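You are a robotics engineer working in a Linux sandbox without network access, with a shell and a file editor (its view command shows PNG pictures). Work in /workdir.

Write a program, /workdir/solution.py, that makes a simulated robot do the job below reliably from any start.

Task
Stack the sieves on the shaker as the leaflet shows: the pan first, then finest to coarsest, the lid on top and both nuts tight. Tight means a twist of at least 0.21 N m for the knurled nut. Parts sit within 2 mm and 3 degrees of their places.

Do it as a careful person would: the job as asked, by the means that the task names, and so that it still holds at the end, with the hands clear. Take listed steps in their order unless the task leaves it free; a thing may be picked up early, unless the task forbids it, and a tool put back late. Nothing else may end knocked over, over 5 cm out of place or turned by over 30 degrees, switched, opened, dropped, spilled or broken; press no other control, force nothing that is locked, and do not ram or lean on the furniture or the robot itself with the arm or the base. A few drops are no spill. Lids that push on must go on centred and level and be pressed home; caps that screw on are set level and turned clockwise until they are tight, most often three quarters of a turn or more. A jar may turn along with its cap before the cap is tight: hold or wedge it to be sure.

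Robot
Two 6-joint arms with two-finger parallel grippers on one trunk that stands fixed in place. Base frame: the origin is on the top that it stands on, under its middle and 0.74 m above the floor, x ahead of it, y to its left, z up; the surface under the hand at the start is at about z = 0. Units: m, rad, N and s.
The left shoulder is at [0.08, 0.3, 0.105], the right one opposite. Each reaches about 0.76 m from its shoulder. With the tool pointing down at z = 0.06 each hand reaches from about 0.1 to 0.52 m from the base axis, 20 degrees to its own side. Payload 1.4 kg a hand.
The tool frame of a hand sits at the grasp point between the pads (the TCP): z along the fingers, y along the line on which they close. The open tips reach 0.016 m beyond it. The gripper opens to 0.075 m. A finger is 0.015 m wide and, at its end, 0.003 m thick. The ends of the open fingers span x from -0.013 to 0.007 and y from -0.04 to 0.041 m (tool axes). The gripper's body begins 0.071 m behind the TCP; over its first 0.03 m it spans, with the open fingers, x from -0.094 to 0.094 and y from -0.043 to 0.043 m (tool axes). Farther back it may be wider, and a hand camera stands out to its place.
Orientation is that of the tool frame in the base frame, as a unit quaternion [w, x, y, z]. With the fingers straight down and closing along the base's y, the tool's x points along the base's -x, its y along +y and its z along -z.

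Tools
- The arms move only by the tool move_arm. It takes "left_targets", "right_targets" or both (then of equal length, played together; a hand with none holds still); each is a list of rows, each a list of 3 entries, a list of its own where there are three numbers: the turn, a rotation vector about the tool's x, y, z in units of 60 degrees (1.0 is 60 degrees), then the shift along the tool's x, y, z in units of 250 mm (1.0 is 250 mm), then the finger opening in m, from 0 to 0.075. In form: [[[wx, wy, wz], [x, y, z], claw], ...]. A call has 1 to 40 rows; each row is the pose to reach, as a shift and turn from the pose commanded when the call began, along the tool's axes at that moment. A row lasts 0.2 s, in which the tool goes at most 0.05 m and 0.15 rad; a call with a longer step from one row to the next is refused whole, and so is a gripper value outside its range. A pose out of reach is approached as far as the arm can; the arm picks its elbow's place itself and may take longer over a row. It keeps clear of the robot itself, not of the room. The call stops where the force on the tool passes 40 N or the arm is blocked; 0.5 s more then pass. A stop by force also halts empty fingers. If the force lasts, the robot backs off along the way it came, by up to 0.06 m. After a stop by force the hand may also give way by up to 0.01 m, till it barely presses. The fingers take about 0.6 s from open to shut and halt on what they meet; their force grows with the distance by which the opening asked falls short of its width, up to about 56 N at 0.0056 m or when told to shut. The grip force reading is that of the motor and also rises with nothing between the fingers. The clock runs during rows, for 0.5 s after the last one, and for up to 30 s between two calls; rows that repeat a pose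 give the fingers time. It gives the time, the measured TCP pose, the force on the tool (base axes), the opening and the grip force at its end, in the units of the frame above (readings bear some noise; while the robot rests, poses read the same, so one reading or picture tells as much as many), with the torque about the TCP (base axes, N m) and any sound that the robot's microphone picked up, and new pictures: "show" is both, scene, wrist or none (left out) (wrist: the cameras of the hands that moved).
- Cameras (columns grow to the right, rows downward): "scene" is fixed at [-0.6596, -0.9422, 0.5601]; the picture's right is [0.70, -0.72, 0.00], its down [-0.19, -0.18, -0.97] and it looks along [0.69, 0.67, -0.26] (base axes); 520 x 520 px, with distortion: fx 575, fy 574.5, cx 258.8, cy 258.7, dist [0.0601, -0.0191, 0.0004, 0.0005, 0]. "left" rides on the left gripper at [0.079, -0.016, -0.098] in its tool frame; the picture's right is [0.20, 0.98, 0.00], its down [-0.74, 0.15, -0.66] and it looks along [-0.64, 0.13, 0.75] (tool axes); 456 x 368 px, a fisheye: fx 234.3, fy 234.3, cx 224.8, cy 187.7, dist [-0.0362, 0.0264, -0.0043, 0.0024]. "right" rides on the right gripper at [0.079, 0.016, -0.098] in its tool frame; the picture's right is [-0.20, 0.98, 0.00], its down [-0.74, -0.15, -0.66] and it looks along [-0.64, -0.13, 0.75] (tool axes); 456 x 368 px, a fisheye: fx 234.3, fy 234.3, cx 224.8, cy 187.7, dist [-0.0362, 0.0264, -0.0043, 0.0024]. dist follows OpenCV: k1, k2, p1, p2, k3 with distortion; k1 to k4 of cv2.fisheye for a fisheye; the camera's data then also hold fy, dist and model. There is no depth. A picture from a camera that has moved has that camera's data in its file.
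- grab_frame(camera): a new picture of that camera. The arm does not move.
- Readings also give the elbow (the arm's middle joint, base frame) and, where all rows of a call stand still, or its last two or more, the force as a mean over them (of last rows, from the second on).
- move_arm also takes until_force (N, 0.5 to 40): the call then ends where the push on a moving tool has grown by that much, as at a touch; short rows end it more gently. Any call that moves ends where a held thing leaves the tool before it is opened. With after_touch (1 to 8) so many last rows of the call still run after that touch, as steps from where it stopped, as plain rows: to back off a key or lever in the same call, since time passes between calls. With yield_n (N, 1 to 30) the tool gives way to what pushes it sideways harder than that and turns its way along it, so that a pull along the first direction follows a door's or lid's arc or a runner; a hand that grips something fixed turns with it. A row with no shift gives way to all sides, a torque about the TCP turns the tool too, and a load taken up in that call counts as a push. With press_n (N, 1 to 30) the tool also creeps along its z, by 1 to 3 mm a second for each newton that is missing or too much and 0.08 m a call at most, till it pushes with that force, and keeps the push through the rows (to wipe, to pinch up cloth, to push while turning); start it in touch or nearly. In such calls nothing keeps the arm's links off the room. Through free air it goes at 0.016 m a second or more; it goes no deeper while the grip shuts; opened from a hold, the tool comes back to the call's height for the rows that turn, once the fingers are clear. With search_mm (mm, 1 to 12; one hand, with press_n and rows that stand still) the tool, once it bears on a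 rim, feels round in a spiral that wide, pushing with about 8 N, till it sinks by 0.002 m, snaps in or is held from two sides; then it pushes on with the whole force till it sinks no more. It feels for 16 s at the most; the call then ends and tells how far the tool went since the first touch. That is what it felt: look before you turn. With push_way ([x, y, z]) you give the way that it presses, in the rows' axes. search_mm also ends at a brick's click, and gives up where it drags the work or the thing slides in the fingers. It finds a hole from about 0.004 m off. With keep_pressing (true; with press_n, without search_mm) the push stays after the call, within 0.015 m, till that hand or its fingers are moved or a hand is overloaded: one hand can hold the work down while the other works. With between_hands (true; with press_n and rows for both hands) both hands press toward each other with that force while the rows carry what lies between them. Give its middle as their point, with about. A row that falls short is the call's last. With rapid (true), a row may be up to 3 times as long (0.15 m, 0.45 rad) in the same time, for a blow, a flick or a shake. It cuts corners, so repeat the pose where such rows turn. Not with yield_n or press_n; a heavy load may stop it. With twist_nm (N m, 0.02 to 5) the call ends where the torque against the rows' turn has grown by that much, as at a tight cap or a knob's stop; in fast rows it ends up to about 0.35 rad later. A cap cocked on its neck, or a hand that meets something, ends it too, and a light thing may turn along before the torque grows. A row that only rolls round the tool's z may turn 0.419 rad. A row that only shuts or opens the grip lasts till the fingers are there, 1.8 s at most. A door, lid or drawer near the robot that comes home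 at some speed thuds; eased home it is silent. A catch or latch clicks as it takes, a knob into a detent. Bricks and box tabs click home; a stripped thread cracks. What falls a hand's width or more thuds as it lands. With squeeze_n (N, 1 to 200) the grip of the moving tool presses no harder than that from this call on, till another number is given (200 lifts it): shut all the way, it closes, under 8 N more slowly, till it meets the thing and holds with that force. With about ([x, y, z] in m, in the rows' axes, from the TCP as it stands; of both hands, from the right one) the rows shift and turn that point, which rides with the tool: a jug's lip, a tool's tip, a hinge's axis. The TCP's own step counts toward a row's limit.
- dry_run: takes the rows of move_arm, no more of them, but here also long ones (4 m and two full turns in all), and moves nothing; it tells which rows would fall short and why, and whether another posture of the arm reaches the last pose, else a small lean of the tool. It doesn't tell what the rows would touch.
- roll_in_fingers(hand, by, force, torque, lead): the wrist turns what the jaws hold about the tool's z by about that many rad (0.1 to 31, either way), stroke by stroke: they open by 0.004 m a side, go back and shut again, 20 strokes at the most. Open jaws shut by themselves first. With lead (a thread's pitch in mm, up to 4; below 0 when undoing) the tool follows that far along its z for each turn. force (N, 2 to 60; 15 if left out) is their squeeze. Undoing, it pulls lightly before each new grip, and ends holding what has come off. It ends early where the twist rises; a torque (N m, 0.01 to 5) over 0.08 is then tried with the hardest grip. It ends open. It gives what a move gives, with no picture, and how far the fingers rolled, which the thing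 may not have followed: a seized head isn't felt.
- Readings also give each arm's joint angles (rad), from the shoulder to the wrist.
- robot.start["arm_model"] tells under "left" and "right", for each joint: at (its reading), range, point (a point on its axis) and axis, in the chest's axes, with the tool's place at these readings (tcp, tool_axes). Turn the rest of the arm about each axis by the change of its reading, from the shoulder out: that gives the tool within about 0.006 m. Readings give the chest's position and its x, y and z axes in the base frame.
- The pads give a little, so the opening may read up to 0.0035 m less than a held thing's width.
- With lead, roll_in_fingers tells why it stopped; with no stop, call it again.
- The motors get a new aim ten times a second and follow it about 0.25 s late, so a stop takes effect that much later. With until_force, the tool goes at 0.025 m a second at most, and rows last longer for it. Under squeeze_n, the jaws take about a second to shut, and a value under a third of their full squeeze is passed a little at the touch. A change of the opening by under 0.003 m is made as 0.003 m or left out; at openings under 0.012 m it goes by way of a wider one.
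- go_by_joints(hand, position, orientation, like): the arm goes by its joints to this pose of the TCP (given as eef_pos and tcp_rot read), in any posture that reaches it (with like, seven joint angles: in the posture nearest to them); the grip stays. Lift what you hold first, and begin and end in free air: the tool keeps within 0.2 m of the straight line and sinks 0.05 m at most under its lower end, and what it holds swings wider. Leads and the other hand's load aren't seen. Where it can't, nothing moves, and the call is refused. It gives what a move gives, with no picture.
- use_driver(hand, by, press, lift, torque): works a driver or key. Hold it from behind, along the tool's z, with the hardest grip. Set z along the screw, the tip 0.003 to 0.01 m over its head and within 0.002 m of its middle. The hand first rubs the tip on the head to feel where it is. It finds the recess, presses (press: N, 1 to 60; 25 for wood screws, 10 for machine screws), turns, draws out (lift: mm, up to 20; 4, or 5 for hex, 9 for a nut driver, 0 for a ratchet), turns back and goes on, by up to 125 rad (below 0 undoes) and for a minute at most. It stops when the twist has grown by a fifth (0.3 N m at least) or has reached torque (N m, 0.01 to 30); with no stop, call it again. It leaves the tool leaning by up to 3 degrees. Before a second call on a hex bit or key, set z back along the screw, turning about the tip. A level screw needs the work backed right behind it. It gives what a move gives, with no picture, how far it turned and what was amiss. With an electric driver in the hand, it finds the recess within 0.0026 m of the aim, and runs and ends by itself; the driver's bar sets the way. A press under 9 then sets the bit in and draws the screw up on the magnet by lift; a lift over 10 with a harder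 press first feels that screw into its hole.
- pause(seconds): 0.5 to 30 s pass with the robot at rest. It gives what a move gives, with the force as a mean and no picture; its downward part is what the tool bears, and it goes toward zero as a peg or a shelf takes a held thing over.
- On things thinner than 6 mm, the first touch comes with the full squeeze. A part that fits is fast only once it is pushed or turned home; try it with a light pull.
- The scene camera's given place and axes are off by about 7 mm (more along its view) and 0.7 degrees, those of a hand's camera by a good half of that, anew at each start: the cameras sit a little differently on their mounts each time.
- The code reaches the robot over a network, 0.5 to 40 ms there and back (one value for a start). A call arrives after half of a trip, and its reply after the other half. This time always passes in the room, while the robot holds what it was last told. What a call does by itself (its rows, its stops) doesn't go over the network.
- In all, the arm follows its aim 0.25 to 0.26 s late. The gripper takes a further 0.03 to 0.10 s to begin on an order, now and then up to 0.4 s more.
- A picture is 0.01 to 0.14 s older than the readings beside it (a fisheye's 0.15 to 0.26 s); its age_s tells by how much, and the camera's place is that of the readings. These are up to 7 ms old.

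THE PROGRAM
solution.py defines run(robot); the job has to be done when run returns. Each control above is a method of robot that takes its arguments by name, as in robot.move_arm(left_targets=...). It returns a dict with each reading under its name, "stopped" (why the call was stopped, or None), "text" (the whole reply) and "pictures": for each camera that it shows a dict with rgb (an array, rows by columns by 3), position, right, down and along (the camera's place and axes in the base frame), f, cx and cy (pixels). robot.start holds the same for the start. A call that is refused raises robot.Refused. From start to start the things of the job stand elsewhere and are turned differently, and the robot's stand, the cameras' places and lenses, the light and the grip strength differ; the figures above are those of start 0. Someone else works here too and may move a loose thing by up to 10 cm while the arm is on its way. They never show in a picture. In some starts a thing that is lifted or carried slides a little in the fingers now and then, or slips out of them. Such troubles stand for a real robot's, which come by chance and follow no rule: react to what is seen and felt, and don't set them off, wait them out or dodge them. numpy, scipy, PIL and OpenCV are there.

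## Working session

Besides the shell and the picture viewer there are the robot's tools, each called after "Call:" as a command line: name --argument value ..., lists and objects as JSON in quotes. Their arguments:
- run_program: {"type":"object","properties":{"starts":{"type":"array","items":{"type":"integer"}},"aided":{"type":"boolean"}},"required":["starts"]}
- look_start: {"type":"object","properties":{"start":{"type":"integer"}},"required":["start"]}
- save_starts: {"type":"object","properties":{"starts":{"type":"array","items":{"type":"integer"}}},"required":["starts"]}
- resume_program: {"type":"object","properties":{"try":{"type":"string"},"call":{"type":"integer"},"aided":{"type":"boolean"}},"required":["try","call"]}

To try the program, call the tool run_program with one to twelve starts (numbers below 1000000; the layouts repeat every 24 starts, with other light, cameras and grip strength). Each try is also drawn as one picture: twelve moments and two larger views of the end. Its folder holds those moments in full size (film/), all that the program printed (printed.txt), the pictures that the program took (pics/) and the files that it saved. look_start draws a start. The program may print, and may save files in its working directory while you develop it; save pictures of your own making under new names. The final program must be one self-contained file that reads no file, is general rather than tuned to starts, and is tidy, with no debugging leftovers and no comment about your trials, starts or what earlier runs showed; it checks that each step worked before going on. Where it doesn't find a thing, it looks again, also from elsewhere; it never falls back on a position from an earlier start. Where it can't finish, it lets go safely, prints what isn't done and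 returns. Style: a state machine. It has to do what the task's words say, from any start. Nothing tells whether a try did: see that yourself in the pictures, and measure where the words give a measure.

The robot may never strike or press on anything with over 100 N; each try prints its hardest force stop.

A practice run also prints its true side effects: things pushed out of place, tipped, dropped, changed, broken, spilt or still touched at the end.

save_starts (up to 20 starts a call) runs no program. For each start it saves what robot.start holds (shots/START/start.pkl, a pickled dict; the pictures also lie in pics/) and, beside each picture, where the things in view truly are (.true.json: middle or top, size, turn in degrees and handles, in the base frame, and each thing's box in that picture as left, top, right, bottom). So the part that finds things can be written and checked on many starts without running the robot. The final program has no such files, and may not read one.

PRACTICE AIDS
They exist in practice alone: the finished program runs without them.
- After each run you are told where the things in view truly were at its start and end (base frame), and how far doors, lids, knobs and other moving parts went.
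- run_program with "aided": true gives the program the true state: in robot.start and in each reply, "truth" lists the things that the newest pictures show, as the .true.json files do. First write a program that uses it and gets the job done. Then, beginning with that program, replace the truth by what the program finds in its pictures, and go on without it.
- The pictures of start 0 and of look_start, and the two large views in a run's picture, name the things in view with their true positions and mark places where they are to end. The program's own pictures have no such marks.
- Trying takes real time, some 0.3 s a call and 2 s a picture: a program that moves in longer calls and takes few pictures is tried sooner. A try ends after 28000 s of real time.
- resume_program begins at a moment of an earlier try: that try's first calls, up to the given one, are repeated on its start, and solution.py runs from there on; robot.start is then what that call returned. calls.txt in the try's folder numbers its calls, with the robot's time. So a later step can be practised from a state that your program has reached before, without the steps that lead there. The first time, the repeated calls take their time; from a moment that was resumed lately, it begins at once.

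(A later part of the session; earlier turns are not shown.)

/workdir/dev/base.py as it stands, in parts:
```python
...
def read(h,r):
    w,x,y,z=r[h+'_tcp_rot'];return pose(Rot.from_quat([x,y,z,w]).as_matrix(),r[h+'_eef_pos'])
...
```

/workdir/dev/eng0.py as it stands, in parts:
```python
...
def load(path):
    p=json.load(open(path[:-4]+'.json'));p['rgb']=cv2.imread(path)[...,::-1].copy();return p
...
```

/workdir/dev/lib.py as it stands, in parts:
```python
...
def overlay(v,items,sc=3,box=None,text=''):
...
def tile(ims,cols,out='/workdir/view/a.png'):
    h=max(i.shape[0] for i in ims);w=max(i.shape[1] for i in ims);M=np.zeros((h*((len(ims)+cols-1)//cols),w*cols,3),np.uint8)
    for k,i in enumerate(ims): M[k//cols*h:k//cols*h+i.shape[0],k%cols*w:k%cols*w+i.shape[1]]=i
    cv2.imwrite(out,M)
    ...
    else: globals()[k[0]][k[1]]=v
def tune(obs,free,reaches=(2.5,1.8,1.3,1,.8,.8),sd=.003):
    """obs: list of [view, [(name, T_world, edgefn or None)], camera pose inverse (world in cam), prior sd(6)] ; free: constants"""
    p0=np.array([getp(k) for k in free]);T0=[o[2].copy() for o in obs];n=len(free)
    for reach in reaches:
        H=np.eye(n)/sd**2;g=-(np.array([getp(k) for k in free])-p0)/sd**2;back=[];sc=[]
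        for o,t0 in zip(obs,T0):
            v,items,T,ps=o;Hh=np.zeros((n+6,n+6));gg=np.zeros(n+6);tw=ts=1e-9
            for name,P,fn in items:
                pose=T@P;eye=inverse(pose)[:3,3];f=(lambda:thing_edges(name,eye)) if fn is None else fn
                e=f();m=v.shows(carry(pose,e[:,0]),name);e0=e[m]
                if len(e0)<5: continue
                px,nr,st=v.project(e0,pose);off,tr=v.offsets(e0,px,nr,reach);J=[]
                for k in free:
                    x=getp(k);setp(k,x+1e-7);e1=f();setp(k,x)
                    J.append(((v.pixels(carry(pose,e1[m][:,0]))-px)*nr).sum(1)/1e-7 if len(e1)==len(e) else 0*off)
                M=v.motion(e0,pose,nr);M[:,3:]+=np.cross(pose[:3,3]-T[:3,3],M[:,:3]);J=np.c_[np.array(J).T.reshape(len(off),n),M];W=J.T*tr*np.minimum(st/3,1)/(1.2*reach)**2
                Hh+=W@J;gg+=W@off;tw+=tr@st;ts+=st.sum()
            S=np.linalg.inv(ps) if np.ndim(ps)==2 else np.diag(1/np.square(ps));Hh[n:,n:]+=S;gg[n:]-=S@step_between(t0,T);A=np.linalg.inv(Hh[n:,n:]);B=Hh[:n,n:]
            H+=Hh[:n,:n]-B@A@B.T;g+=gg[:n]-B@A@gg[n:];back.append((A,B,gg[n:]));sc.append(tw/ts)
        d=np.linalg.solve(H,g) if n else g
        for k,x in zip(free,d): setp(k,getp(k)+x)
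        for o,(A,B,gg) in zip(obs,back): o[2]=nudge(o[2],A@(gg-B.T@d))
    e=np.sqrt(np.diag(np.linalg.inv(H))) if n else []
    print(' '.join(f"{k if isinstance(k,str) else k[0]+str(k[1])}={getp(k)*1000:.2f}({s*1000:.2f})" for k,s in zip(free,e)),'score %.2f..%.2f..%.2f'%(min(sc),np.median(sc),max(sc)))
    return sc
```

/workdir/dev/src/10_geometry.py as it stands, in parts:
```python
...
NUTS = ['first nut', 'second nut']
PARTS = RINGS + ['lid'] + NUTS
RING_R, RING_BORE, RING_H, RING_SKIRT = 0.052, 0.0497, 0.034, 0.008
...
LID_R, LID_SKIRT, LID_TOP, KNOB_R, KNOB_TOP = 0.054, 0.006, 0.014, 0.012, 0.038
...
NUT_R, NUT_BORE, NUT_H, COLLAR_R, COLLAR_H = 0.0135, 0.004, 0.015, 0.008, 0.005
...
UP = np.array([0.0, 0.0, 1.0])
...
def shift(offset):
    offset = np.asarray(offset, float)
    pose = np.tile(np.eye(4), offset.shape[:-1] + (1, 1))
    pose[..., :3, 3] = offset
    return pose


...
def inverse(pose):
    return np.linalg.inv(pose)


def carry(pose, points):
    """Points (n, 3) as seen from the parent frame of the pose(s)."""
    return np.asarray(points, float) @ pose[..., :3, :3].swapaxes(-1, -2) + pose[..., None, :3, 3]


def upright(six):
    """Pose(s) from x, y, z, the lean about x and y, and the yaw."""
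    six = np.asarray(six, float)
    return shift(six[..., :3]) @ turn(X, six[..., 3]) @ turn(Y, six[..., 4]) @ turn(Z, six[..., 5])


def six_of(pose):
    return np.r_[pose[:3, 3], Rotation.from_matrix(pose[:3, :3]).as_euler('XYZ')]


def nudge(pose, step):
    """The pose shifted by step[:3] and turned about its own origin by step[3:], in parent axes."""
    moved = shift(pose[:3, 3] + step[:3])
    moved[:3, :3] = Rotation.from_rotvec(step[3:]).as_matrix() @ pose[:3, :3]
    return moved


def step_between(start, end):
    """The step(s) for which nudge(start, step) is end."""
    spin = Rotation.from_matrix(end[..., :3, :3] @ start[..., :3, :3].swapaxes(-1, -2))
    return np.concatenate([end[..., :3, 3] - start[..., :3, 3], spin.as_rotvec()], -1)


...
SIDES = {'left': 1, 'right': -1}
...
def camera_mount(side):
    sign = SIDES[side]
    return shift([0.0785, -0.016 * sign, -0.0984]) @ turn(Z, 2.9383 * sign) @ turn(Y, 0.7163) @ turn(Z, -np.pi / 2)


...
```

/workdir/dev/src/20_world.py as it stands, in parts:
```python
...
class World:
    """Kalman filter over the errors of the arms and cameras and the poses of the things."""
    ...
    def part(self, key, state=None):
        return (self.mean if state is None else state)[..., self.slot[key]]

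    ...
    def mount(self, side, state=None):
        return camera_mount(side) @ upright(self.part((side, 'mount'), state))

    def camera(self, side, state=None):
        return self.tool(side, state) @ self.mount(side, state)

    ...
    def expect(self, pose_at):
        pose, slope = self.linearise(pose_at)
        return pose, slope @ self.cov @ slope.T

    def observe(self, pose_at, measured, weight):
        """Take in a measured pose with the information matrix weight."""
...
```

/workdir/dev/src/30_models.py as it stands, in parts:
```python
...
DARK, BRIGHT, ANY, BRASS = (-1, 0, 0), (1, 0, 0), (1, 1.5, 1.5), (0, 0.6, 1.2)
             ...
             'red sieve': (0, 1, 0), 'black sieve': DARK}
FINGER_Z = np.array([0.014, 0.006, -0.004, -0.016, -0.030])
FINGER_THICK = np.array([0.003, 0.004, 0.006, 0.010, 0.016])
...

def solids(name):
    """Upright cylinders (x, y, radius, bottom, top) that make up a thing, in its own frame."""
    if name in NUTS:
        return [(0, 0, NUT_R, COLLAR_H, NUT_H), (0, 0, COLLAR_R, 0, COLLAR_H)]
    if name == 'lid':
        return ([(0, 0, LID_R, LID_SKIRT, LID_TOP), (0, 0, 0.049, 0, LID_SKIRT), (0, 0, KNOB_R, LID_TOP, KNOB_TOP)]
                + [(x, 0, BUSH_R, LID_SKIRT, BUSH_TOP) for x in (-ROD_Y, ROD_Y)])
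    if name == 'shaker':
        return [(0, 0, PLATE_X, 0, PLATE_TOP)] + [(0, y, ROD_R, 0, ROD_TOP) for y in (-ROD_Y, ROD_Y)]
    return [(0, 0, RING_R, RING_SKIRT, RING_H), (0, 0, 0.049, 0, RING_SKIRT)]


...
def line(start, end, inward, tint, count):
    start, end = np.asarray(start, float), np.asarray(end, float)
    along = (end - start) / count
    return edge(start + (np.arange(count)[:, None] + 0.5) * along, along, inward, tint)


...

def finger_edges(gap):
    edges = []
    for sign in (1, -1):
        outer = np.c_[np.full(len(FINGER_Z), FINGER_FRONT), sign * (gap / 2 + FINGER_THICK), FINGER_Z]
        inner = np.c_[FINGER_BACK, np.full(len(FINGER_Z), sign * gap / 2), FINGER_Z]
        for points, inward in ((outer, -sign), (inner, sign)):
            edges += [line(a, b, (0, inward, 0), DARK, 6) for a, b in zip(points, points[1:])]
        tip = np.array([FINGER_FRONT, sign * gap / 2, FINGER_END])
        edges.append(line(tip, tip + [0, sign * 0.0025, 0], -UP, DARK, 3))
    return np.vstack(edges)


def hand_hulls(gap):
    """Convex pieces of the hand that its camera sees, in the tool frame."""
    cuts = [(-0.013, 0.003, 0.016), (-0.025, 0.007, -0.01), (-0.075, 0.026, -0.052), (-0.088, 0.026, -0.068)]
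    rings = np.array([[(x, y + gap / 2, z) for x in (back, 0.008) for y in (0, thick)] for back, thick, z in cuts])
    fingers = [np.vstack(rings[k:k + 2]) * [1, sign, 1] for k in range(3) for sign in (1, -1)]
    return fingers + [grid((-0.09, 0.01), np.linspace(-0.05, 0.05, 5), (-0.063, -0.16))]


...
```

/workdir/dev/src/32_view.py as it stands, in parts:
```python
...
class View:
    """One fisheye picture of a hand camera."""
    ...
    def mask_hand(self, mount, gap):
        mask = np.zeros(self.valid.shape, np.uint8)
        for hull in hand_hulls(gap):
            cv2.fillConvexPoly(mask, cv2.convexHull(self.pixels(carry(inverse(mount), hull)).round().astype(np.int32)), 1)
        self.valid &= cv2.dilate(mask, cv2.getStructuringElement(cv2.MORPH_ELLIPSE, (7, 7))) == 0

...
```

View /workdir/view/a.png

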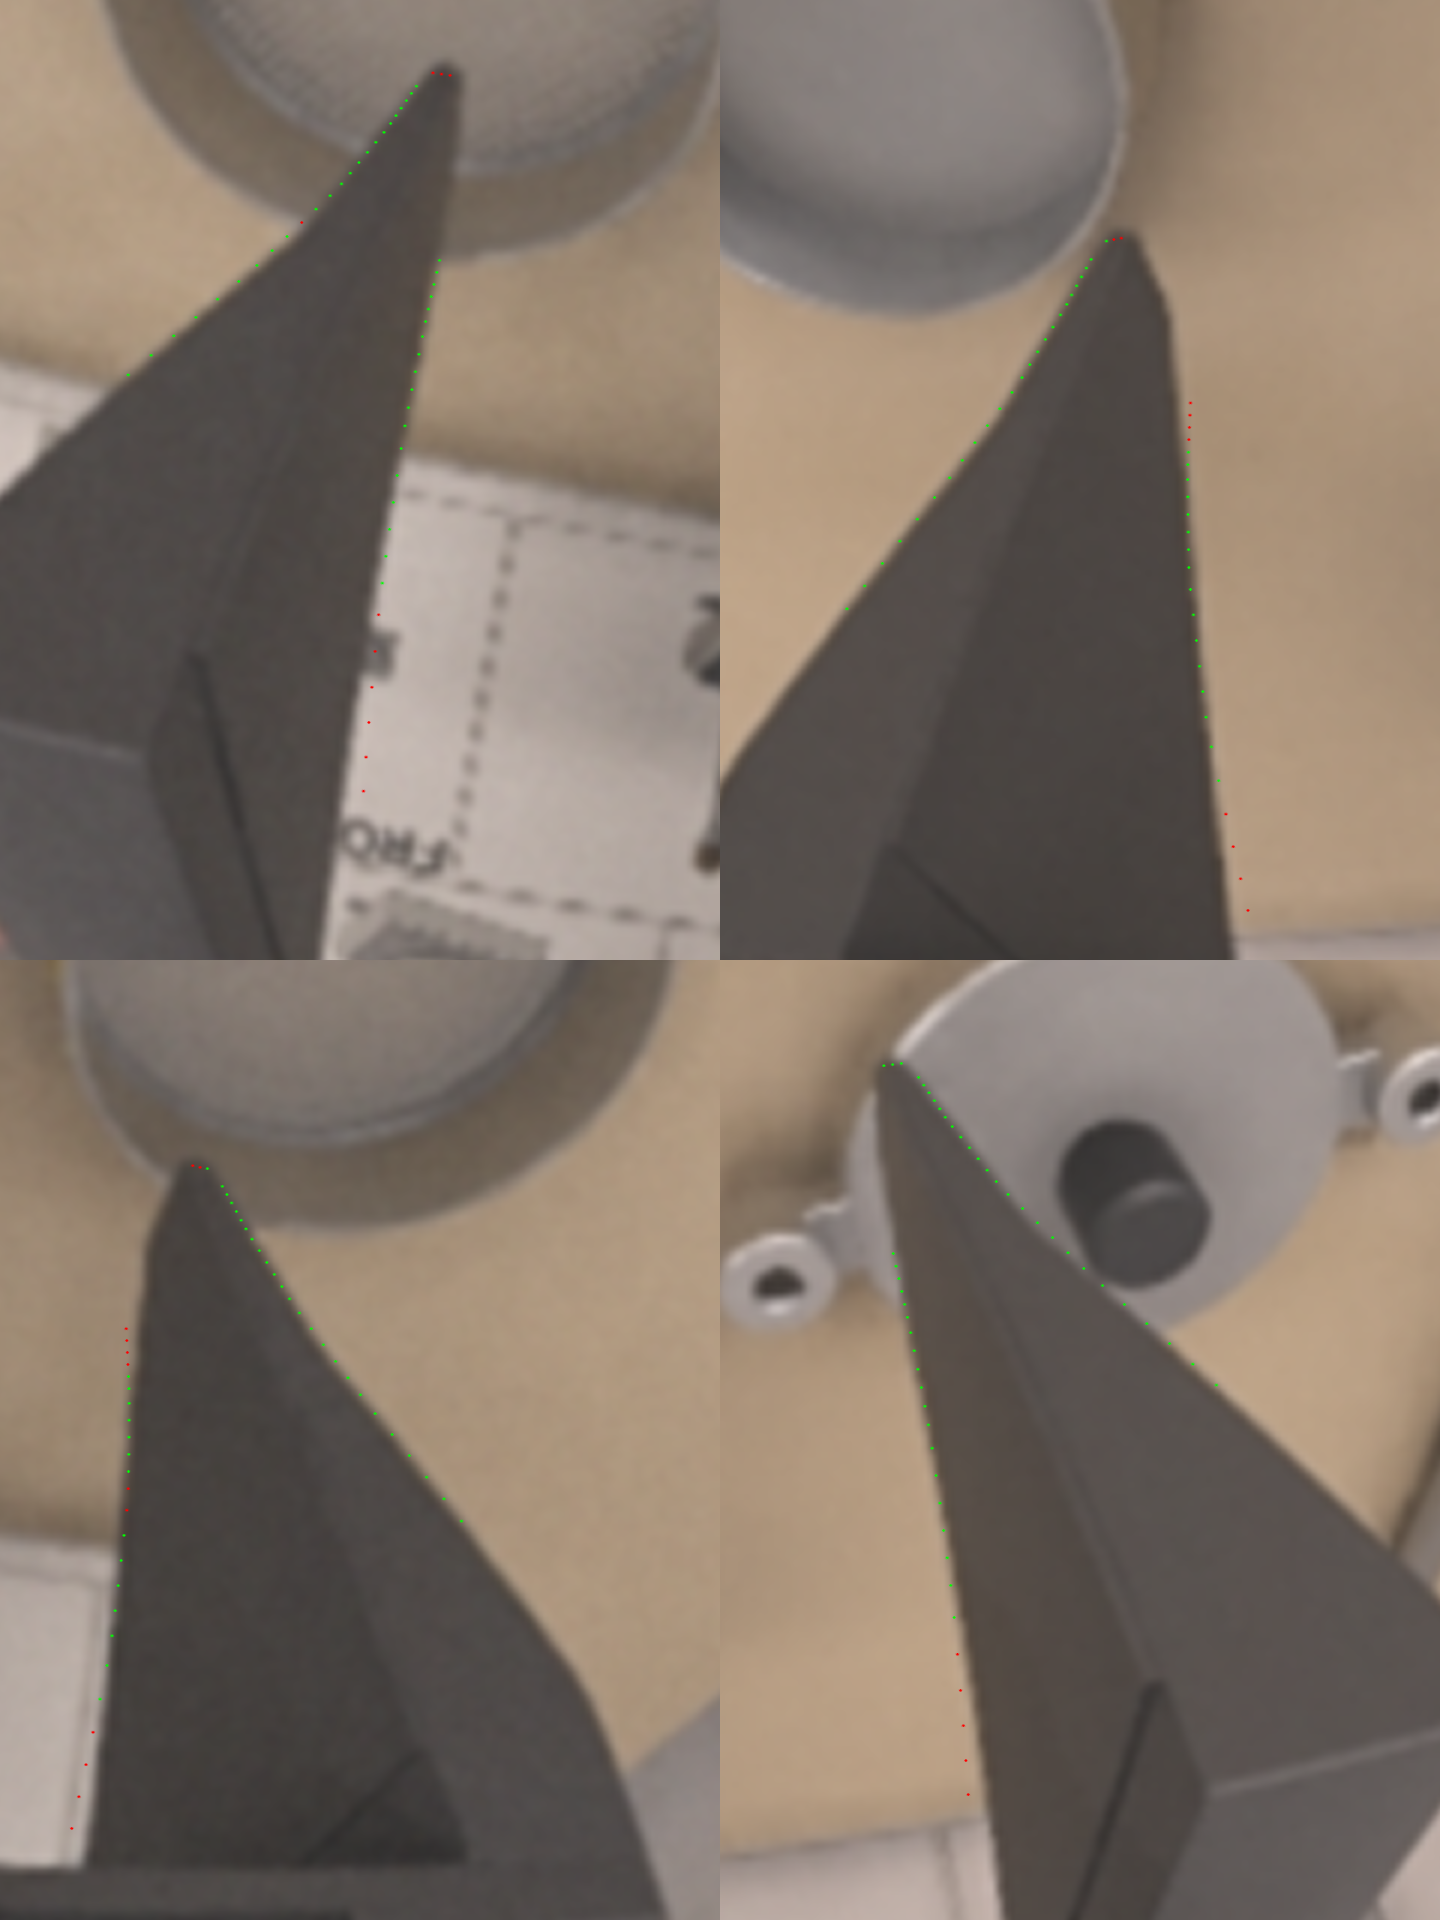

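```bash
cd /workdir/dev; python - <<'E'
import re
s=open('src/30_models.py').read()
a=s.index('FINGER_Z = ');b=s.index('def solids')
s=s[:a]+'''# Outline of a finger in the tool frame, with y counted from its pad.
FINGER_OUTER = np.array([(0.007, 0.0025, 0.0170), (0.007, 0.0075, -0.0090), (0.007, 0.0200, -0.0400)])
FINGER_INNER = np.array([(0.007, 0.0, 0.0170), (-0.004, 0.0, 0.0170), (-0.046, 0.0, -0.0350)])


'''+s[b:]
a=s.index('def finger_edges');b=s.index('def hand_hulls')
s=s[:a]+'''def finger_edges(gap):
    edges = []
    for sign in (1, -1):
        outer, inner = ((points + [0, gap / 2, 0]) * [1, sign, 1] for points in (FINGER_OUTER, FINGER_INNER))
        edges += [line(outer[0], outer[1], (0, -sign, 0), DARK, 14), line(outer[1], outer[2], (0, -sign, 0), DARK, 20),
                  line(inner[1], inner[2], (0, sign, 0), DARK, 36), line(inner[0], inner[1], (0, sign, 0), DARK, 6),
                  line(inner[0], outer[0], -UP, DARK, 3)]
    return np.vstack(edges)


'''+s[b:]
open('src/30_models.py','w').write(s)
E
cat > t15.py <<'E'
from lib import *
raw=[]
for s in range(24):
    d=pickle.load(open(f'/workdir/shots/{s}/start.pkl','rb'))
    for h in SIDES: raw.append((h,d['pictures'][h],d[h+'_finger_gap']))
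for it in range(3):
  obs=[]
  for h,p,gap in raw:
    v=View(p,[1,1,1]);w=World({h:np.zeros(6) for h in SIDES});fn=lambda s,h=h:inverse(w.mount(h,s));T,cov=w.expect(fn)
    f=v.fit('fingers',T,cov,finger_edges(gap));w.observe(fn,f.pose,f.weight)
    obs.append([v,[('fingers',np.eye(4),lambda gap=gap:finger_edges(gap))],fn(None),cov,T,f.score])
  o4=[o[:4] for o in obs]
  free=[('FINGER_OUTER',(0,1)),('FINGER_OUTER',(0,2)),('FINGER_OUTER',(1,1)),('FINGER_OUTER',(1,2)),('FINGER_OUTER',(2,1)),('FINGER_INNER',(0,2)),('FINGER_INNER',(1,0)),('FINGER_INNER',(2,0))]
  tune(o4,free,sd=.005)
  d=np.array([six_of(inverse(camera_mount(r[0]))@inverse(o[2])) for r,o in zip(raw,o4)])
  print(d[::2].mean(0),d[1::2].mean(0),d.std(0))
ims=[overlay(o[0],[('fingers',o[2],finger_edges(.075))],4,(90,130,210,290)) for o in o4[:2]]+[overlay(o[0],[('fingers',o[2],finger_edges(.075))],4,(260,130,380,290)) for o in o4[:2]];tile(ims,4)
E
python t15.py
```

```text
FINGER_OUTER(0, 1)=2.17(0.10) FINGER_OUTER(0, 2)=12.53(0.48) FINGER_OUTER(1, 1)=6.50(0.09) FINGER_OUTER(1, 2)=-12.27(0.30) FINGER_OUTER(2, 1)=17.85(0.13) FINGER_INNER(0, 2)=16.65(0.27) FINGER_INNER(1, 0)=-7.32(0.16) FINGER_INNER(2, 0)=-44.30(0.17) score 0.82..0.89..0.93
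[-0.0011  0.0005  0.0026  0.0038  0.0062 -0.0033] [ 0.0013 -0.0003  0.0023  0.0062 -0.0014  0.0058] [0.0022 0.0025 0.0052 0.0039 0.0046 0.0065]
FINGER_OUTER(0, 1)=2.15(0.11) FINGER_OUTER(0, 2)=11.93(0.54) FINGER_OUTER(1, 1)=6.39(0.09) FINGER_OUTER(1, 2)=-12.63(0.30) FINGER_OUTER(2, 1)=17.52(0.13) FINGER_INNER(0, 2)=16.75(0.27) FINGER_INNER(1, 0)=-7.51(0.16) FINGER_INNER(2, 0)=-44.44(0.17) score 0.83..0.89..0.93
[-0.0014  0.001   0.0027  0.0061  0.0082 -0.005 ] [ 0.0015  0.0001  0.0024  0.0085 -0.0022  0.0071] [0.0024 0.0025 0.0052 0.0039 0.006  0.0076]
FINGER_OUTER(0, 1)=2.14(0.11) FINGER_OUTER(0, 2)=11.88(0.55) FINGER_OUTER(1, 1)=6.35(0.09) FINGER_OUTER(1, 2)=-12.72(0.30) FINGER_OUTER(2, 1)=17.40(0.13) FINGER_INNER(0, 2)=16.73(0.27) FINGER_INNER(1, 0)=-7.53(0.16) FINGER_INNER(2, 0)=-44.54(0.17) score 0.83..0.90..0.93
[-0.0014  0.0012  0.0027  0.0077  0.0079 -0.0049] [ 0.0014  0.0004  0.0025  0.01   -0.0019  0.007 ] [0.0024 0.0025 0.0052 0.0039 0.0057 0.0076]
```

View /workdir/view/a.png

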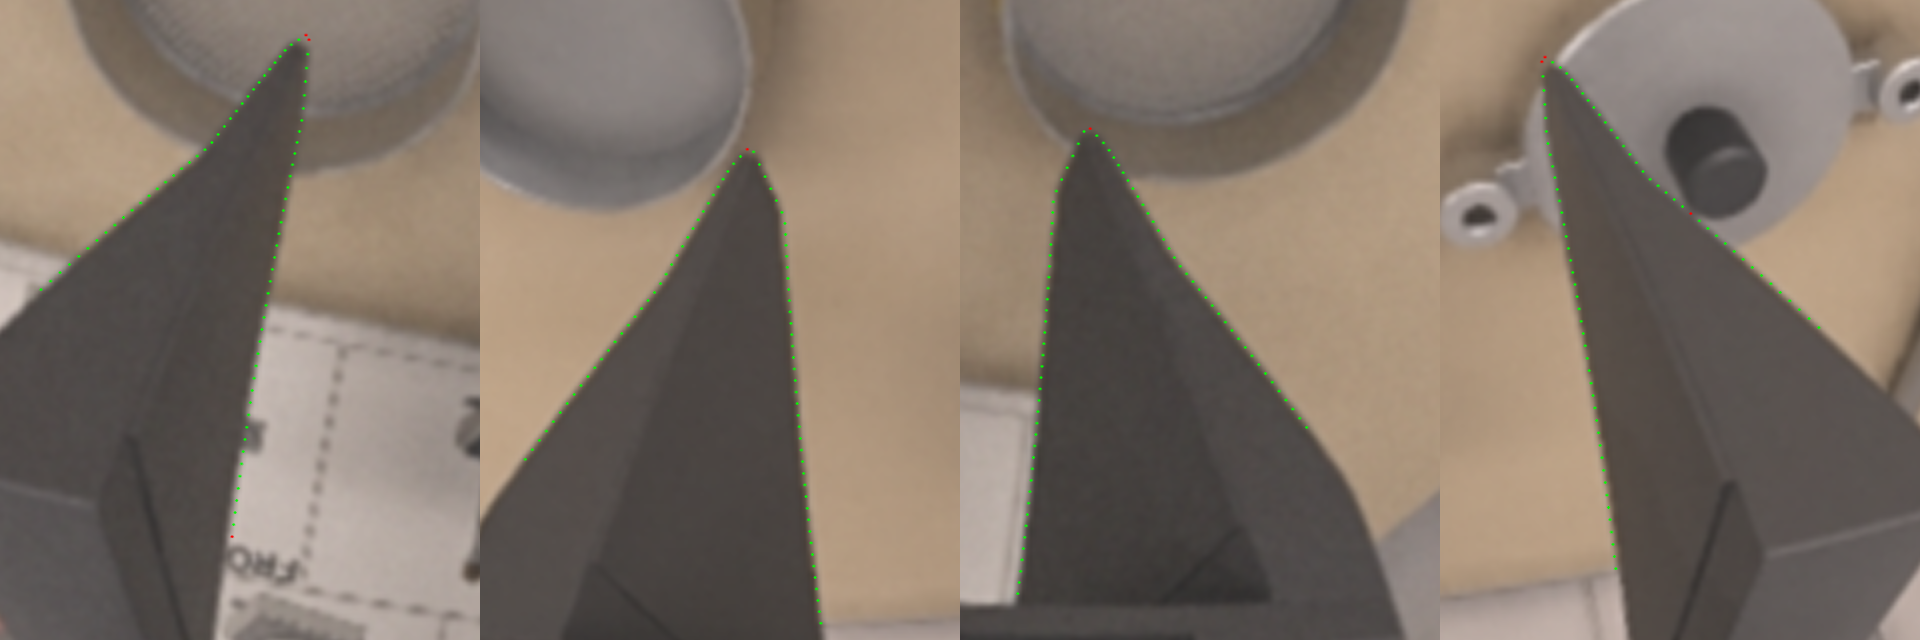

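```bash
cd /workdir/dev; cat > t15.py <<'E'
from lib import *
raw=[]
for s in range(24):
    d=pickle.load(open(f'/workdir/shots/{s}/start.pkl','rb'))
    for h in SIDES: raw.append((h,d['pictures'][h],d[h+'_finger_gap']))
FINGER_OUTER[:]=[(.007,.0022,.015),(.007,.0064,-.0127),(.007,.0174,-.04)];FINGER_INNER[:]=[(.007,0,.015),(-.0075,0,.016),(-.0445,0,-.035)]
def mk(raw):
  obs=[]
  for h,p,gap in raw:
    v=View(p,[1,1,1]);w=World({h:np.zeros(6) for h in SIDES});fn=lambda s,h=h:inverse(w.mount(h,s));T,cov=w.expect(fn)
    f=v.fit('fingers',T,cov,finger_edges(gap));w.observe(fn,f.pose,f.weight)
    obs.append([v,[('fingers',np.eye(4),lambda gap=gap:finger_edges(gap))],fn(None),cov,T,f.score])
  return obs
import lib
for it in range(4):
  obs=mk(raw)
  o4=[o[:4] for o in obs]
  free=[('FINGER_OUTER',(0,1)),('FINGER_OUTER',(0,2)),('FINGER_OUTER',(1,1)),('FINGER_OUTER',(1,2)),('FINGER_OUTER',(2,1)),('FINGER_OUTER',(2,0)),('FINGER_INNER',(0,2)),('FINGER_INNER',(1,0)),('FINGER_INNER',(2,0)),('FINGER_INNER',(0,1)),('FINGER_INNER',(1,1)),('FINGER_INNER',(2,1))]
  tune(o4,free,sd=.005,nominal=[o[4] for o in obs])
  d=np.array([six_of(inverse(camera_mount(r[0]))@inverse(o[2])) for r,o in zip(raw,o4)])
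  print(d[::2].mean(0),d[1::2].mean(0),d.std(0))
print(FINGER_OUTER,FINGER_INNER)
ims=[overlay(o[0],[('fingers',o[2],finger_edges(.075))],4,(90,130,210,290)) for o in o4[:2]]+[overlay(o[0],[('fingers',o[2],finger_edges(.075))],4,(260,130,380,290)) for o in o4[:2]];tile(ims,4)
E
sed -i 's/def tune(obs,free,reaches=(2.5,1.8,1.3,1,.8,.8),sd=.003):/def tune(obs,free,reaches=(2.5,1.8,1.3,1,.8,.8),sd=.003,nominal=None):/; s/T0=\[o\[2\].copy() for o in obs\];/T0=nominal or [o[2].copy() for o in obs];/' lib.py
python t15.py; cat /workdir/runs/006_start0/printed.txt | head -40; cat /workdir/runs/006_start0/calls.txt | head -50; ls /workdir/runs/006_start0
```

```text
FINGER_OUTER(0, 1)=3.15(0.19) FINGER_OUTER(0, 2)=16.78(0.37) FINGER_OUTER(1, 1)=7.94(0.22) FINGER_OUTER(1, 2)=-10.11(0.35) FINGER_OUTER(2, 1)=20.38(0.40) FINGER_OUTER(2, 0)=6.96(0.27) FINGER_INNER(0, 2)=17.34(0.32) FINGER_INNER(1, 0)=-5.66(0.24) FINGER_INNER(2, 0)=-51.92(0.56) FINGER_INNER(0, 1)=0.41(0.18) FINGER_INNER(1, 1)=0.02(0.17) FINGER_INNER(2, 1)=2.71(0.21) score 0.85..0.94..0.96
[-0.0004 -0.0012  0.0002 -0.0001  0.0021  0.0026] [ 0.0005 -0.0021 -0.      0.0018  0.003  -0.0006] [0.0019 0.0025 0.0053 0.003  0.0027 0.0048]
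FINGER_OUTER(0, 1)=3.18(0.19) FINGER_OUTER(0, 2)=16.90(0.37) FINGER_OUTER(1, 1)=7.97(0.22) FINGER_OUTER(1, 2)=-10.02(0.35) FINGER_OUTER(2, 1)=20.49(0.40) FINGER_OUTER(2, 0)=6.92(0.27) FINGER_INNER(0, 2)=17.41(0.32) FINGER_INNER(1, 0)=-5.66(0.24) FINGER_INNER(2, 0)=-52.12(0.56) FINGER_INNER(0, 1)=0.42(0.18) FINGER_INNER(1, 1)=0.03(0.17) FINGER_INNER(2, 1)=2.77(0.21) score 0.86..0.94..0.96
[-0.0004 -0.0012  0.0002 -0.0001  0.0021  0.0027] [ 0.0005 -0.0021 -0.0001  0.0018  0.003  -0.0008] [0.0019 0.0025 0.0053 0.0031 0.0027 0.0049]
FINGER_OUTER(0, 1)=3.19(0.19) FINGER_OUTER(0, 2)=16.92(0.37) FINGER_OUTER(1, 1)=7.98(0.22) FINGER_OUTER(1, 2)=-10.00(0.35) FINGER_OUTER(2, 1)=20.51(0.40) FINGER_OUTER(2, 0)=6.91(0.27) FINGER_INNER(0, 2)=17.43(0.32) FINGER_INNER(1, 0)=-5.65(0.24) FINGER_INNER(2, 0)=-52.16(0.56) FINGER_INNER(0, 1)=0.43(0.18) FINGER_INNER(1, 1)=0.03(0.17) FINGER_INNER(2, 1)=2.78(0.21) score 0.86..0.94..0.96
[-0.0004 -0.0012  0.0002 -0.0001  0.0022  0.0027] [ 0.0005 -0.0021 -0.0001  0.0018  0.003  -0.0008] [0.0019 0.0025 0.0053 0.0031 0.0027 0.0049]
FINGER_OUTER(0, 1)=3.18(0.19) FINGER_OUTER(0, 2)=16.91(0.37) FINGER_OUTER(1, 1)=7.97(0.22) FINGER_OUTER(1, 2)=-10.01(0.35) FINGER_OUTER(2, 1)=20.50(0.40) FINGER_OUTER(2, 0)=6.92(0.27) FINGER_INNER(0, 2)=17.42(0.32) FINGER_INNER(1, 0)=-5.66(0.24) FINGER_INNER(2, 0)=-52.14(0.56) FINGER_INNER(0, 1)=0.43(0.18) FINGER_INNER(1, 1)=0.03(0.17) FINGER_INNER(2, 1)=2.78(0.21) score 0.86..0.94..0.96
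[-0.0004 -0.0012  0.0002 -0.0001  0.0022  0.0027] [ 0.0005 -0.0021 -0.0001  0.0018  0.003  -0.0008] [0.0019 0.0025 0.0053 0.0031 0.0027 0.0049]
[[ 0.007   0.0032  0.0169]
 [ 0.007   0.008  -0.01  ]
 [ 0.0069  0.0205 -0.04  ]] [[ 0.007   0.0004  0.0174]
 [-0.0057  0.      0.016 ]
 [-0.0521  0.0028 -0.035 ]]
l anchor 1.0 None [ 7.9 -4.5  4.8 -0.6 -2.1  0.1] [-0.52  0.2  -1.59 -0.54 -0.62  0.69] [-0.6, -0.8, 1.2] 0.0749
r anchor 1.9 None [ 6.6  2.6  5.2  0.5 -1.5 -0.3] [ 0.29  0.32 -1.71 -0.13  0.39 -0.57] [-0.6, 0.5, 1.5] 0.0749
NO  [1.2    0.4663 1.321  1.5542 0.     0.    ]
NO  [-1.2     0.4663  1.321   1.5542 -0.     -0.    ]
NO shaker None
NO shaker None
NO shaker None
NO shaker None
l  58.1 None [-0.1 -3.4 -0.6 -0.2 -1.2 -0.6] [-0.8  -0.77  1.11 -1.52  0.53 -0.  ] [-2.3, 1.6, -1.3] 0.0749
1 1.0 s go_by_joints
2 1.9 s go_by_joints
3 2.7 s move_arm
4 3.4 s move_arm
5 4.3 s move_arm
6 5.1 s move_arm
7 6.0 s move_arm
8 6.7 s move_arm
9 7.7 s move_arm
10 8.4 s move_arm
11 9.3 s move_arm
12 10.0 s move_arm
13 11.0 s move_arm
14 11.7 s move_arm
15 12.4 s move_arm
16 13.4 s move_arm
17 14.1 s move_arm
18 15.0 s move_arm
19 15.8 s move_arm
20 16.7 s move_arm
21 17.4 s move_arm
22 18.4 s move_arm
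23 19.1 s move_arm
24 20.1 s move_arm
25 22.1 s move_arm
26 23.2 s move_arm
27 24.3 s move_arm
28 25.5 s move_arm
29 26.4 s move_arm
30 27.5 s move_arm
31 28.3 s move_arm
32 30.1 s move_arm
33 32.0 s move_arm
34 34.0 s move_arm
35 35.1 s move_arm
36 36.2 s move_arm
37 37.4 s move_arm
38 38.3 s move_arm
39 39.2 s move_arm
40 40.0 s move_arm
41 41.7 s move_arm
42 43.6 s move_arm
43 46.8 s move_arm
44 49.3 s move_arm
45 49.3 s grab_frame
46 50.2 s move_arm
47 50.2 s grab_frame
48 54.6 s move_arm
49 54.6 s grab_frame
50 56.1 s move_arm
calls.txt
film
film.png
log.pkl
pics
printed.txt
solution.py
```

```bash
cd /workdir/dev; python - <<'E'
s=open('src/30_models.py').read()
a=s.index('FINGER_OUTER = ');b=s.index('def solids')
s=s[:a]+'''FINGER_OUTER = np.array([(0.007, 0.0032, 0.0170), (0.007, 0.0080, -0.010), (0.007, 0.0205, -0.040)])
FINGER_INNER = np.array([(0.007, 0.0004, 0.0174), (-0.0057, 0.0, 0.016), (-0.0521, 0.0028, -0.035)])


'''+s[b:]
open('src/30_models.py','w').write(s)
E
cat > t16.py <<'E'
from lib import *
for r in ('005','006','008'):
    L=pickle.load(open(f'/workdir/runs/{r}_start0/log.pkl','rb'));print(r,len(L),type(L[0]),[ (k,type(v)) for k,v in L[0].items()] if isinstance(L[0],dict) else [type(x) for x in L[0]])
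E
python t16.py; cat rig2.py | head -30
```

```text
005 38 <class 'dict'> [('h', <class 'str'>), ('tag', <class 'str'>), ('C', <class 'numpy.ndarray'>), ('r', <class 'dict'>)]
006 94 <class 'dict'> [('h', <class 'str'>), ('tag', <class 'str'>), ('C', <class 'numpy.ndarray'>), ('r', <class 'dict'>)]
008 52 <class 'dict'> [('h', <class 'str'>), ('tag', <class 'str'>), ('C', <class 'numpy.ndarray'>), ('r', <class 'dict'>)]
DB=np.radians([.45,.8,1.1,.9,.6,.55]);SG=np.array([1,1,-1,1,-1,1])
def cmd(h,T):
    d={'left':[0,-.48,.75,-3,-.68,2.45],'right':[.6,-.3,.5,-2,.4,1.2]}[h]
    T=T.copy();T[:3,3]-={'left':[-.011,.0038,0],'right':[-.005,0,0]}[h];return fk(h,ik(h,T)-np.radians(d))
def shift(p): return pose(np.eye(3),p)
class Rig2(Rig):
    def play(s,h,qs,tag='',g=None,quiet=True,**k):
        if g is not None: s.g[h]=g
        Ts=[fk(h,q) for q in qs];s.r=s.robot.move_arm(**{h+'_targets':rows_for(s.C[h],Ts,s.g[h])},**k)
        s.C[h]=read(h,s.r) if s.r['stopped'] else Ts[-1];s.note(h,tag,quiet)
    def dither(s,h,T,n=10,a0=1.45,a1=.6,**k):
        qd=ik(h,T);s.play(h,[qd+DB*SG*(-1)**i*(a0+(a1-a0)*i/n) for i in range(n) for _ in (0,1)]+[qd]*2,'dither',**k)
    def slide(s,h,T0,T1,n=10,a=1.15,tail=6,**k):
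        q0,q1=ik(h,T0),ik(h,T1);qs=[q0+(q1-q0)*(i+1)/n+DB*SG*(-1)**i*a for i in range(n)]+[q1+DB*SG*(-1)**(n+i)*(a+(.6-a)*(i+1)/tail) for i in range(tail)]
        s.play(h,[q for q in qs for _ in (0,1)]+[q1]*2,'slide',**k)
    def truth(s,name,near=None):
        L=[t for t in s.r.get('truth',[]) if name in t['name']]
        if near is not None: L.sort(key=lambda t:np.linalg.norm(np.array(t['centre'])-near))
        return L[0] if L else None
    def tell(s,h,name,near,tag=''):
        t=s.truth(name,near);r=s.r
        print(tag,r['t'],t and (t['centre'],t['yaw'],t['tilt']),np.round(diff(s.C[h],read(h,r)),1),'F',r[h+'_wrist_force'],r[h+'_ft_torque'],r[h+'_finger_gap'],r[h+'_grasp_force'],r['stopped'],[l for l in r['text'].split('\n') if not l.startswith(('left','right','t:','chest','truth'))][:3])
        return t and np.array(t['centre'])
```

```bash
cd /workdir/dev; cat > t16.py <<'E'
from lib import *
raw=[]
for r in ('005','008'):
    for e in pickle.load(open(f'/workdir/runs/{r}_start0/log.pkl','rb')):
        h=e['h'];p=e['r'].get('pictures',{}).get(h)
        if p is not None: raw.append((h,p,e['r'][h+'_finger_gap'],e['tag']))
for r in ('017',):
    for tag,n,h,q,gap,p,tr in pickle.load(open(f'/workdir/runs/{r}_start0/log.pkl','rb')): raw.append((h,p,gap,tag))
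for H in SIDES:
  seen={}
  for h,p,gap,tag in raw:
    if h!=H: continue
    k=round(gap,3);seen[k]=seen.get(k,0)+1
    if seen[k]>3: continue
    v=View(p,[1,1,1]);w=World({h:np.zeros(6) for h in SIDES});fn=lambda s,h=h:inverse(w.mount(h,s));T,cov=w.expect(fn)
    f=v.fit('fingers',T,cov,finger_edges(gap));w.observe(fn,f.pose,f.weight)
    # where a point at the finger tips appears
    e=carry(inverse(camera_mount(h))@np.eye(4),[[0,0,.01]])[0];m=carry(inverse(w.mount(h)),[[0,0,.01]])[0]
    print(h,tag,gap,round(f.score,2),(1000*w.part((h,'mount'))).round(1),(1000*(m-e)).round(2))
E
python t16.py
```

```text
left  0.0749 0.89 [-2.5  0.1 -0.3 -4.7  2.   2. ] [ 2.24 -0.68  0.24]
left  0.0749 0.92 [-2.6 -0.1 -0.1 -5.2  2.5  1.7] [ 2.23 -0.63  0.03]
left  0.0749 0.82 [-2.6 -0.  -0.2 -5.1  2.7  1.8] [ 2.25 -0.69  0.16]
left shaker 0.0 0.4 [-3.  -0.3 -7.1  6.5  2.5  1.5] [2.61 1.23 7.14]
left shaker 0.0 0.39 [-2.7 -0.3 -7.4  6.5  0.3  3.7] [2.65 1.23 7.49]
right  0.0749 0.95 [ 1.7 -2.9  3.2  0.8  2.3 -6.3] [-1.98  3.   -3.15]
right  0.0749 0.94 [ 1.7 -2.8  3.1  1.8  2.5 -6.4] [-1.96  3.01 -3.08]
right  0.0749 0.89 [ 1.6 -2.9  3.1  0.8  3.  -7.2] [-1.93  2.98 -3.08]
right shaker 0.0 0.36 [ 2.5 -3.7 -6.1  7.  -2.2 -2.7] [-2.22  4.68  6.19]
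right shaker 0.0 0.38 [ 2.5 -3.6 -7.4  7.1 -1.  -2.2] [-2.31  4.62  7.45]
right hover 0.0449 0.89 [ 1.7 -3.1  2.3 -2.2  2.1 -6.2] [-1.96  2.84 -2.29]
right near 0.0449 0.93 [ 1.6 -2.9  2.2 -0.4  3.7 -6.2] [-2.    2.87 -2.17]
right shut 0.0251 0.84 [ 1.8 -2.7  0.7 -0.2  2.2 -4.8] [-2.08  2.72 -0.69]
right lift 0.0251 0.84 [ 1.7 -2.7  0.6  0.3  3.  -4.7] [-2.09  2.69 -0.63]
right high 0.0251 0.83 [ 1.9 -2.8  1.2 -0.1  1.3 -4.3] [-2.07  2.8  -1.16]
```

```bash
cd /workdir/dev; cat >> lib.py <<'E'
def world0(side,q):
    w=World({s:np.array(q) for s in SIDES})
    w.mean[w.slot['left','zero']]=np.radians([0,-.48,.75,-3,-.68,2.45]);w.mean[w.slot['right','zero']]=np.radians([.6,-.3,.5,-2,.4,1.2])
    w.mean[w.slot['left','base']]=[-.011,.0038,0];w.mean[w.slot['right','base']]=[-.005,0,0]
    w.mean[w.slot['left','mount']]=np.array([-2.6,0,-.2,-5,2.5,1.8])/1000;w.mean[w.slot['right','mount']]=np.array([1.7,-2.9,3.1,1,2.5,-6.4])/1000
    return w
TNAME={'sieve pan':'pan','clamp lid':'lid'}
def truth_poses(truth):
    out={};nuts=list(NUTS)
    for t in truth:
        n=TNAME.get(t['name'],t['name'])
        if n=='knurled nut': n=nuts.pop(0)
        if n not in PARTS: continue
        h=NUT_H if n in NUTS else KNOB_TOP if n=='lid' else RING_H
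        z=t['centre'][2]-h/2
        out[n]=upright([*t['centre'][:2],0 if abs(z)<.0015 else z,0,0,np.radians(t['yaw']) if n=='lid' else 0])
    return out
def pcov(pose,lat=.003,rot=.02): return np.diag([lat**2]*3+[rot**2]*3)
E
cat > t17.py <<'E'
from lib import *
L=pickle.load(open('/workdir/runs/016_start0/log.pkl','rb'));print([(e[0],e[1][:3]) for e in L])
print(L[0][6][0])
ims=[]
for tag,n,h,q,gap,p,tr in L[7:14]+L[14:16]:
    w=world0(h,q);C=inverse(w.camera(h));P=truth_poses(tr);P['shaker']=shift([.3677,.0099,0])
    v=View(p,[1,1,1]);v.mask_hand(w.mount(h),gap);v.blockers={k:C@T for k,T in P.items()};items=[];txt=''
    for k in [n,'pan','blue sieve','shaker']:
        if k not in P: continue
        t=time.time();f=v.fit(k,C@P[k],pcov(0,.003,.03))
        if f is None: continue
        T=nudge(f.pose,np.zeros(6));items.append((k,f.pose,None));print(tag,k,'%.2f %.0f %.1f'%(f.score,f.extent,f.surprise),(1000*step_between(P[k],inverse(C)@f.pose)).round(1),round(time.time()-t,2))
    ims.append(overlay(v,items,2,(60,0,400,300),tag))
tile(ims,3)
E
python t17.py
```

```text
[('lift', 'blu'), ('front', 'blu'), ('above', 'blu'), ('above', 'blu'), ('down', 'blu'), ('left', 'blu'), ('back', 'blu'), ('lift', 'gre'), ('front', 'gre'), ('above', 'gre'), ('above', 'gre'), ('down', 'gre'), ('left', 'gre'), ('back', 'gre'), ('lift', 'yel'), ('front', 'yel'), ('above', 'yel'), ('above', 'yel'), ('down', 'yel'), ('left', 'yel'), ('back', 'yel'), ('lift', 'red'), ('front', 'red'), ('above', 'red'), ('above', 'red'), ('down', 'red'), ('left', 'red'), ('back', 'red'), ('lift', 'bla'), ('front', 'bla'), ('above', 'bla'), ('above', 'bla'), ('down', 'bla'), ('left', 'bla'), ('back', 'bla')]
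{'name': 'sieve pan', 'centre': [0.368, 0.01, 0.064], 'size': [0.104, 0.104, 0.034], 'yaw': -113.0, 'tilt': 0, 'foot_top_z': [0.047, 0.081]}
lift green sieve 0.82 767 2.5 [ -0.1   1.3  -3.2 -31.3   8.4   0. ] 0.17
lift pan 0.43 98 0.1 [-0.6 -0.4 -0.   5.7 13.5 -0. ] 0.09
lift blue sieve 0.72 435 1.0 [ 1.5  2.6  1.  15.2  7.2 -0. ] 0.13
lift shaker 0.79 670 4.8 [ 5.5  6.8 -1.  17.  -4.8  9.7] 0.17
front green sieve 0.78 773 3.0 [ -4.    3.    0.5 -12.4   0.4  -0.1] 0.18
front pan 0.55 72 0.7 [ -6.8  -0.5   4.3   4.3 -46.7   0.1] 0.1
front blue sieve 0.74 84 4.3 [13.8  8.7 -7.7 29.3  2.8 -0.1] 0.11
front shaker 0.78 870 8.2 [-4.8  6.7 -1.8 22.4  6.3  4.9] 0.19
above green sieve 0.79 771 3.7 [ -3.7   3.9   0.8   2.1 -19.2   0. ] 0.16
above pan 0.64 293 4.4 [-4.4  4.6 -0.7  8.5  5.9 -0. ] 0.1
above blue sieve 0.70 618 6.2 [-4.8  4.8  1.5 30.  -1.   0.3] 0.13
above shaker 0.71 1135 8.6 [-6.3  5.5  1.1 19.1 16.9 -5.4] 0.17
above green sieve 0.81 766 2.7 [ -2.9   3.3   0.7   5.7 -21.7  -0. ] 0.16
above pan 0.69 297 3.3 [-3.5  4.2 -1.  11.2  3.9 -0.1] 0.12
above blue sieve 0.66 638 4.8 [-4.2  4.   1.6 29.7 -3.3  0.2] 0.16
above shaker 0.70 922 5.8 [ -0.7   5.3  -0.9  17.1  33.3 -30.6] 0.24
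down green sieve 0.80 767 4.0 [ -2.5   4.1   0.5  23.3 -27.2  -0. ] 0.16
down pan 0.74 322 4.0 [-3.6  4.8 -0.6 13.7  9.  -0.1] 0.1
down blue sieve 0.71 501 3.2 [-2.6  4.4 -0.5 14.9 10.5  0. ] 0.13
down shaker 0.73 1079 7.1 [ -5.1   5.6   0.7  20.1  11.9 -10.4] 0.21
left green sieve 0.68 1001 6.8 [-5.4  4.9 -0.3 22.8 15.5  0.4] 0.22
left pan 0.68 321 7.1 [-6.1  5.4 -1.9  7.8 11.9 -0. ] 0.12
left blue sieve 0.64 508 7.5 [-5.9  5.2 -0.3 24.2 16.9  0.2] 0.14
left shaker 0.65 859 8.9 [ -3.2   7.4  -2.   21.9  25.4 -12. ] 0.13
back green sieve 0.79 699 4.9 [-4.5  3.9 -0.3 26.9 15.7  0. ] 0.1
back pan 0.86 291 6.8 [-5.7  4.9 -0.5 29.4 11.1  0. ] 0.06
back blue sieve 0.76 400 3.9 [-3.7  4.2 -1.3 17.5 10.8  0.3] 0.08
back shaker 0.77 1013 10.2 [-5.5  7.1 -1.1 31.7  7.7 -5.5] 0.19
lift yellow sieve 0.71 761 1.8 [-0.5  0.4 -3.3 -6.9 21.6  0.2] 0.16
front yellow sieve 0.83 764 3.3 [-3.7  0.2 -2.2 26.  20.5 -0.2] 0.17
front pan 0.58 183 1.7 [ -1.3  -1.3  -0.3 -31.6 -49.6   0. ] 0.07
front blue sieve 0.69 156 2.5 [-4.2 -2.  -2.8 -7.9  8.1 -0. ] 0.1
front shaker 0.75 956 3.9 [ -4.6  -1.2  -3.5  -4.4   5.  -13.4] 0.18
```

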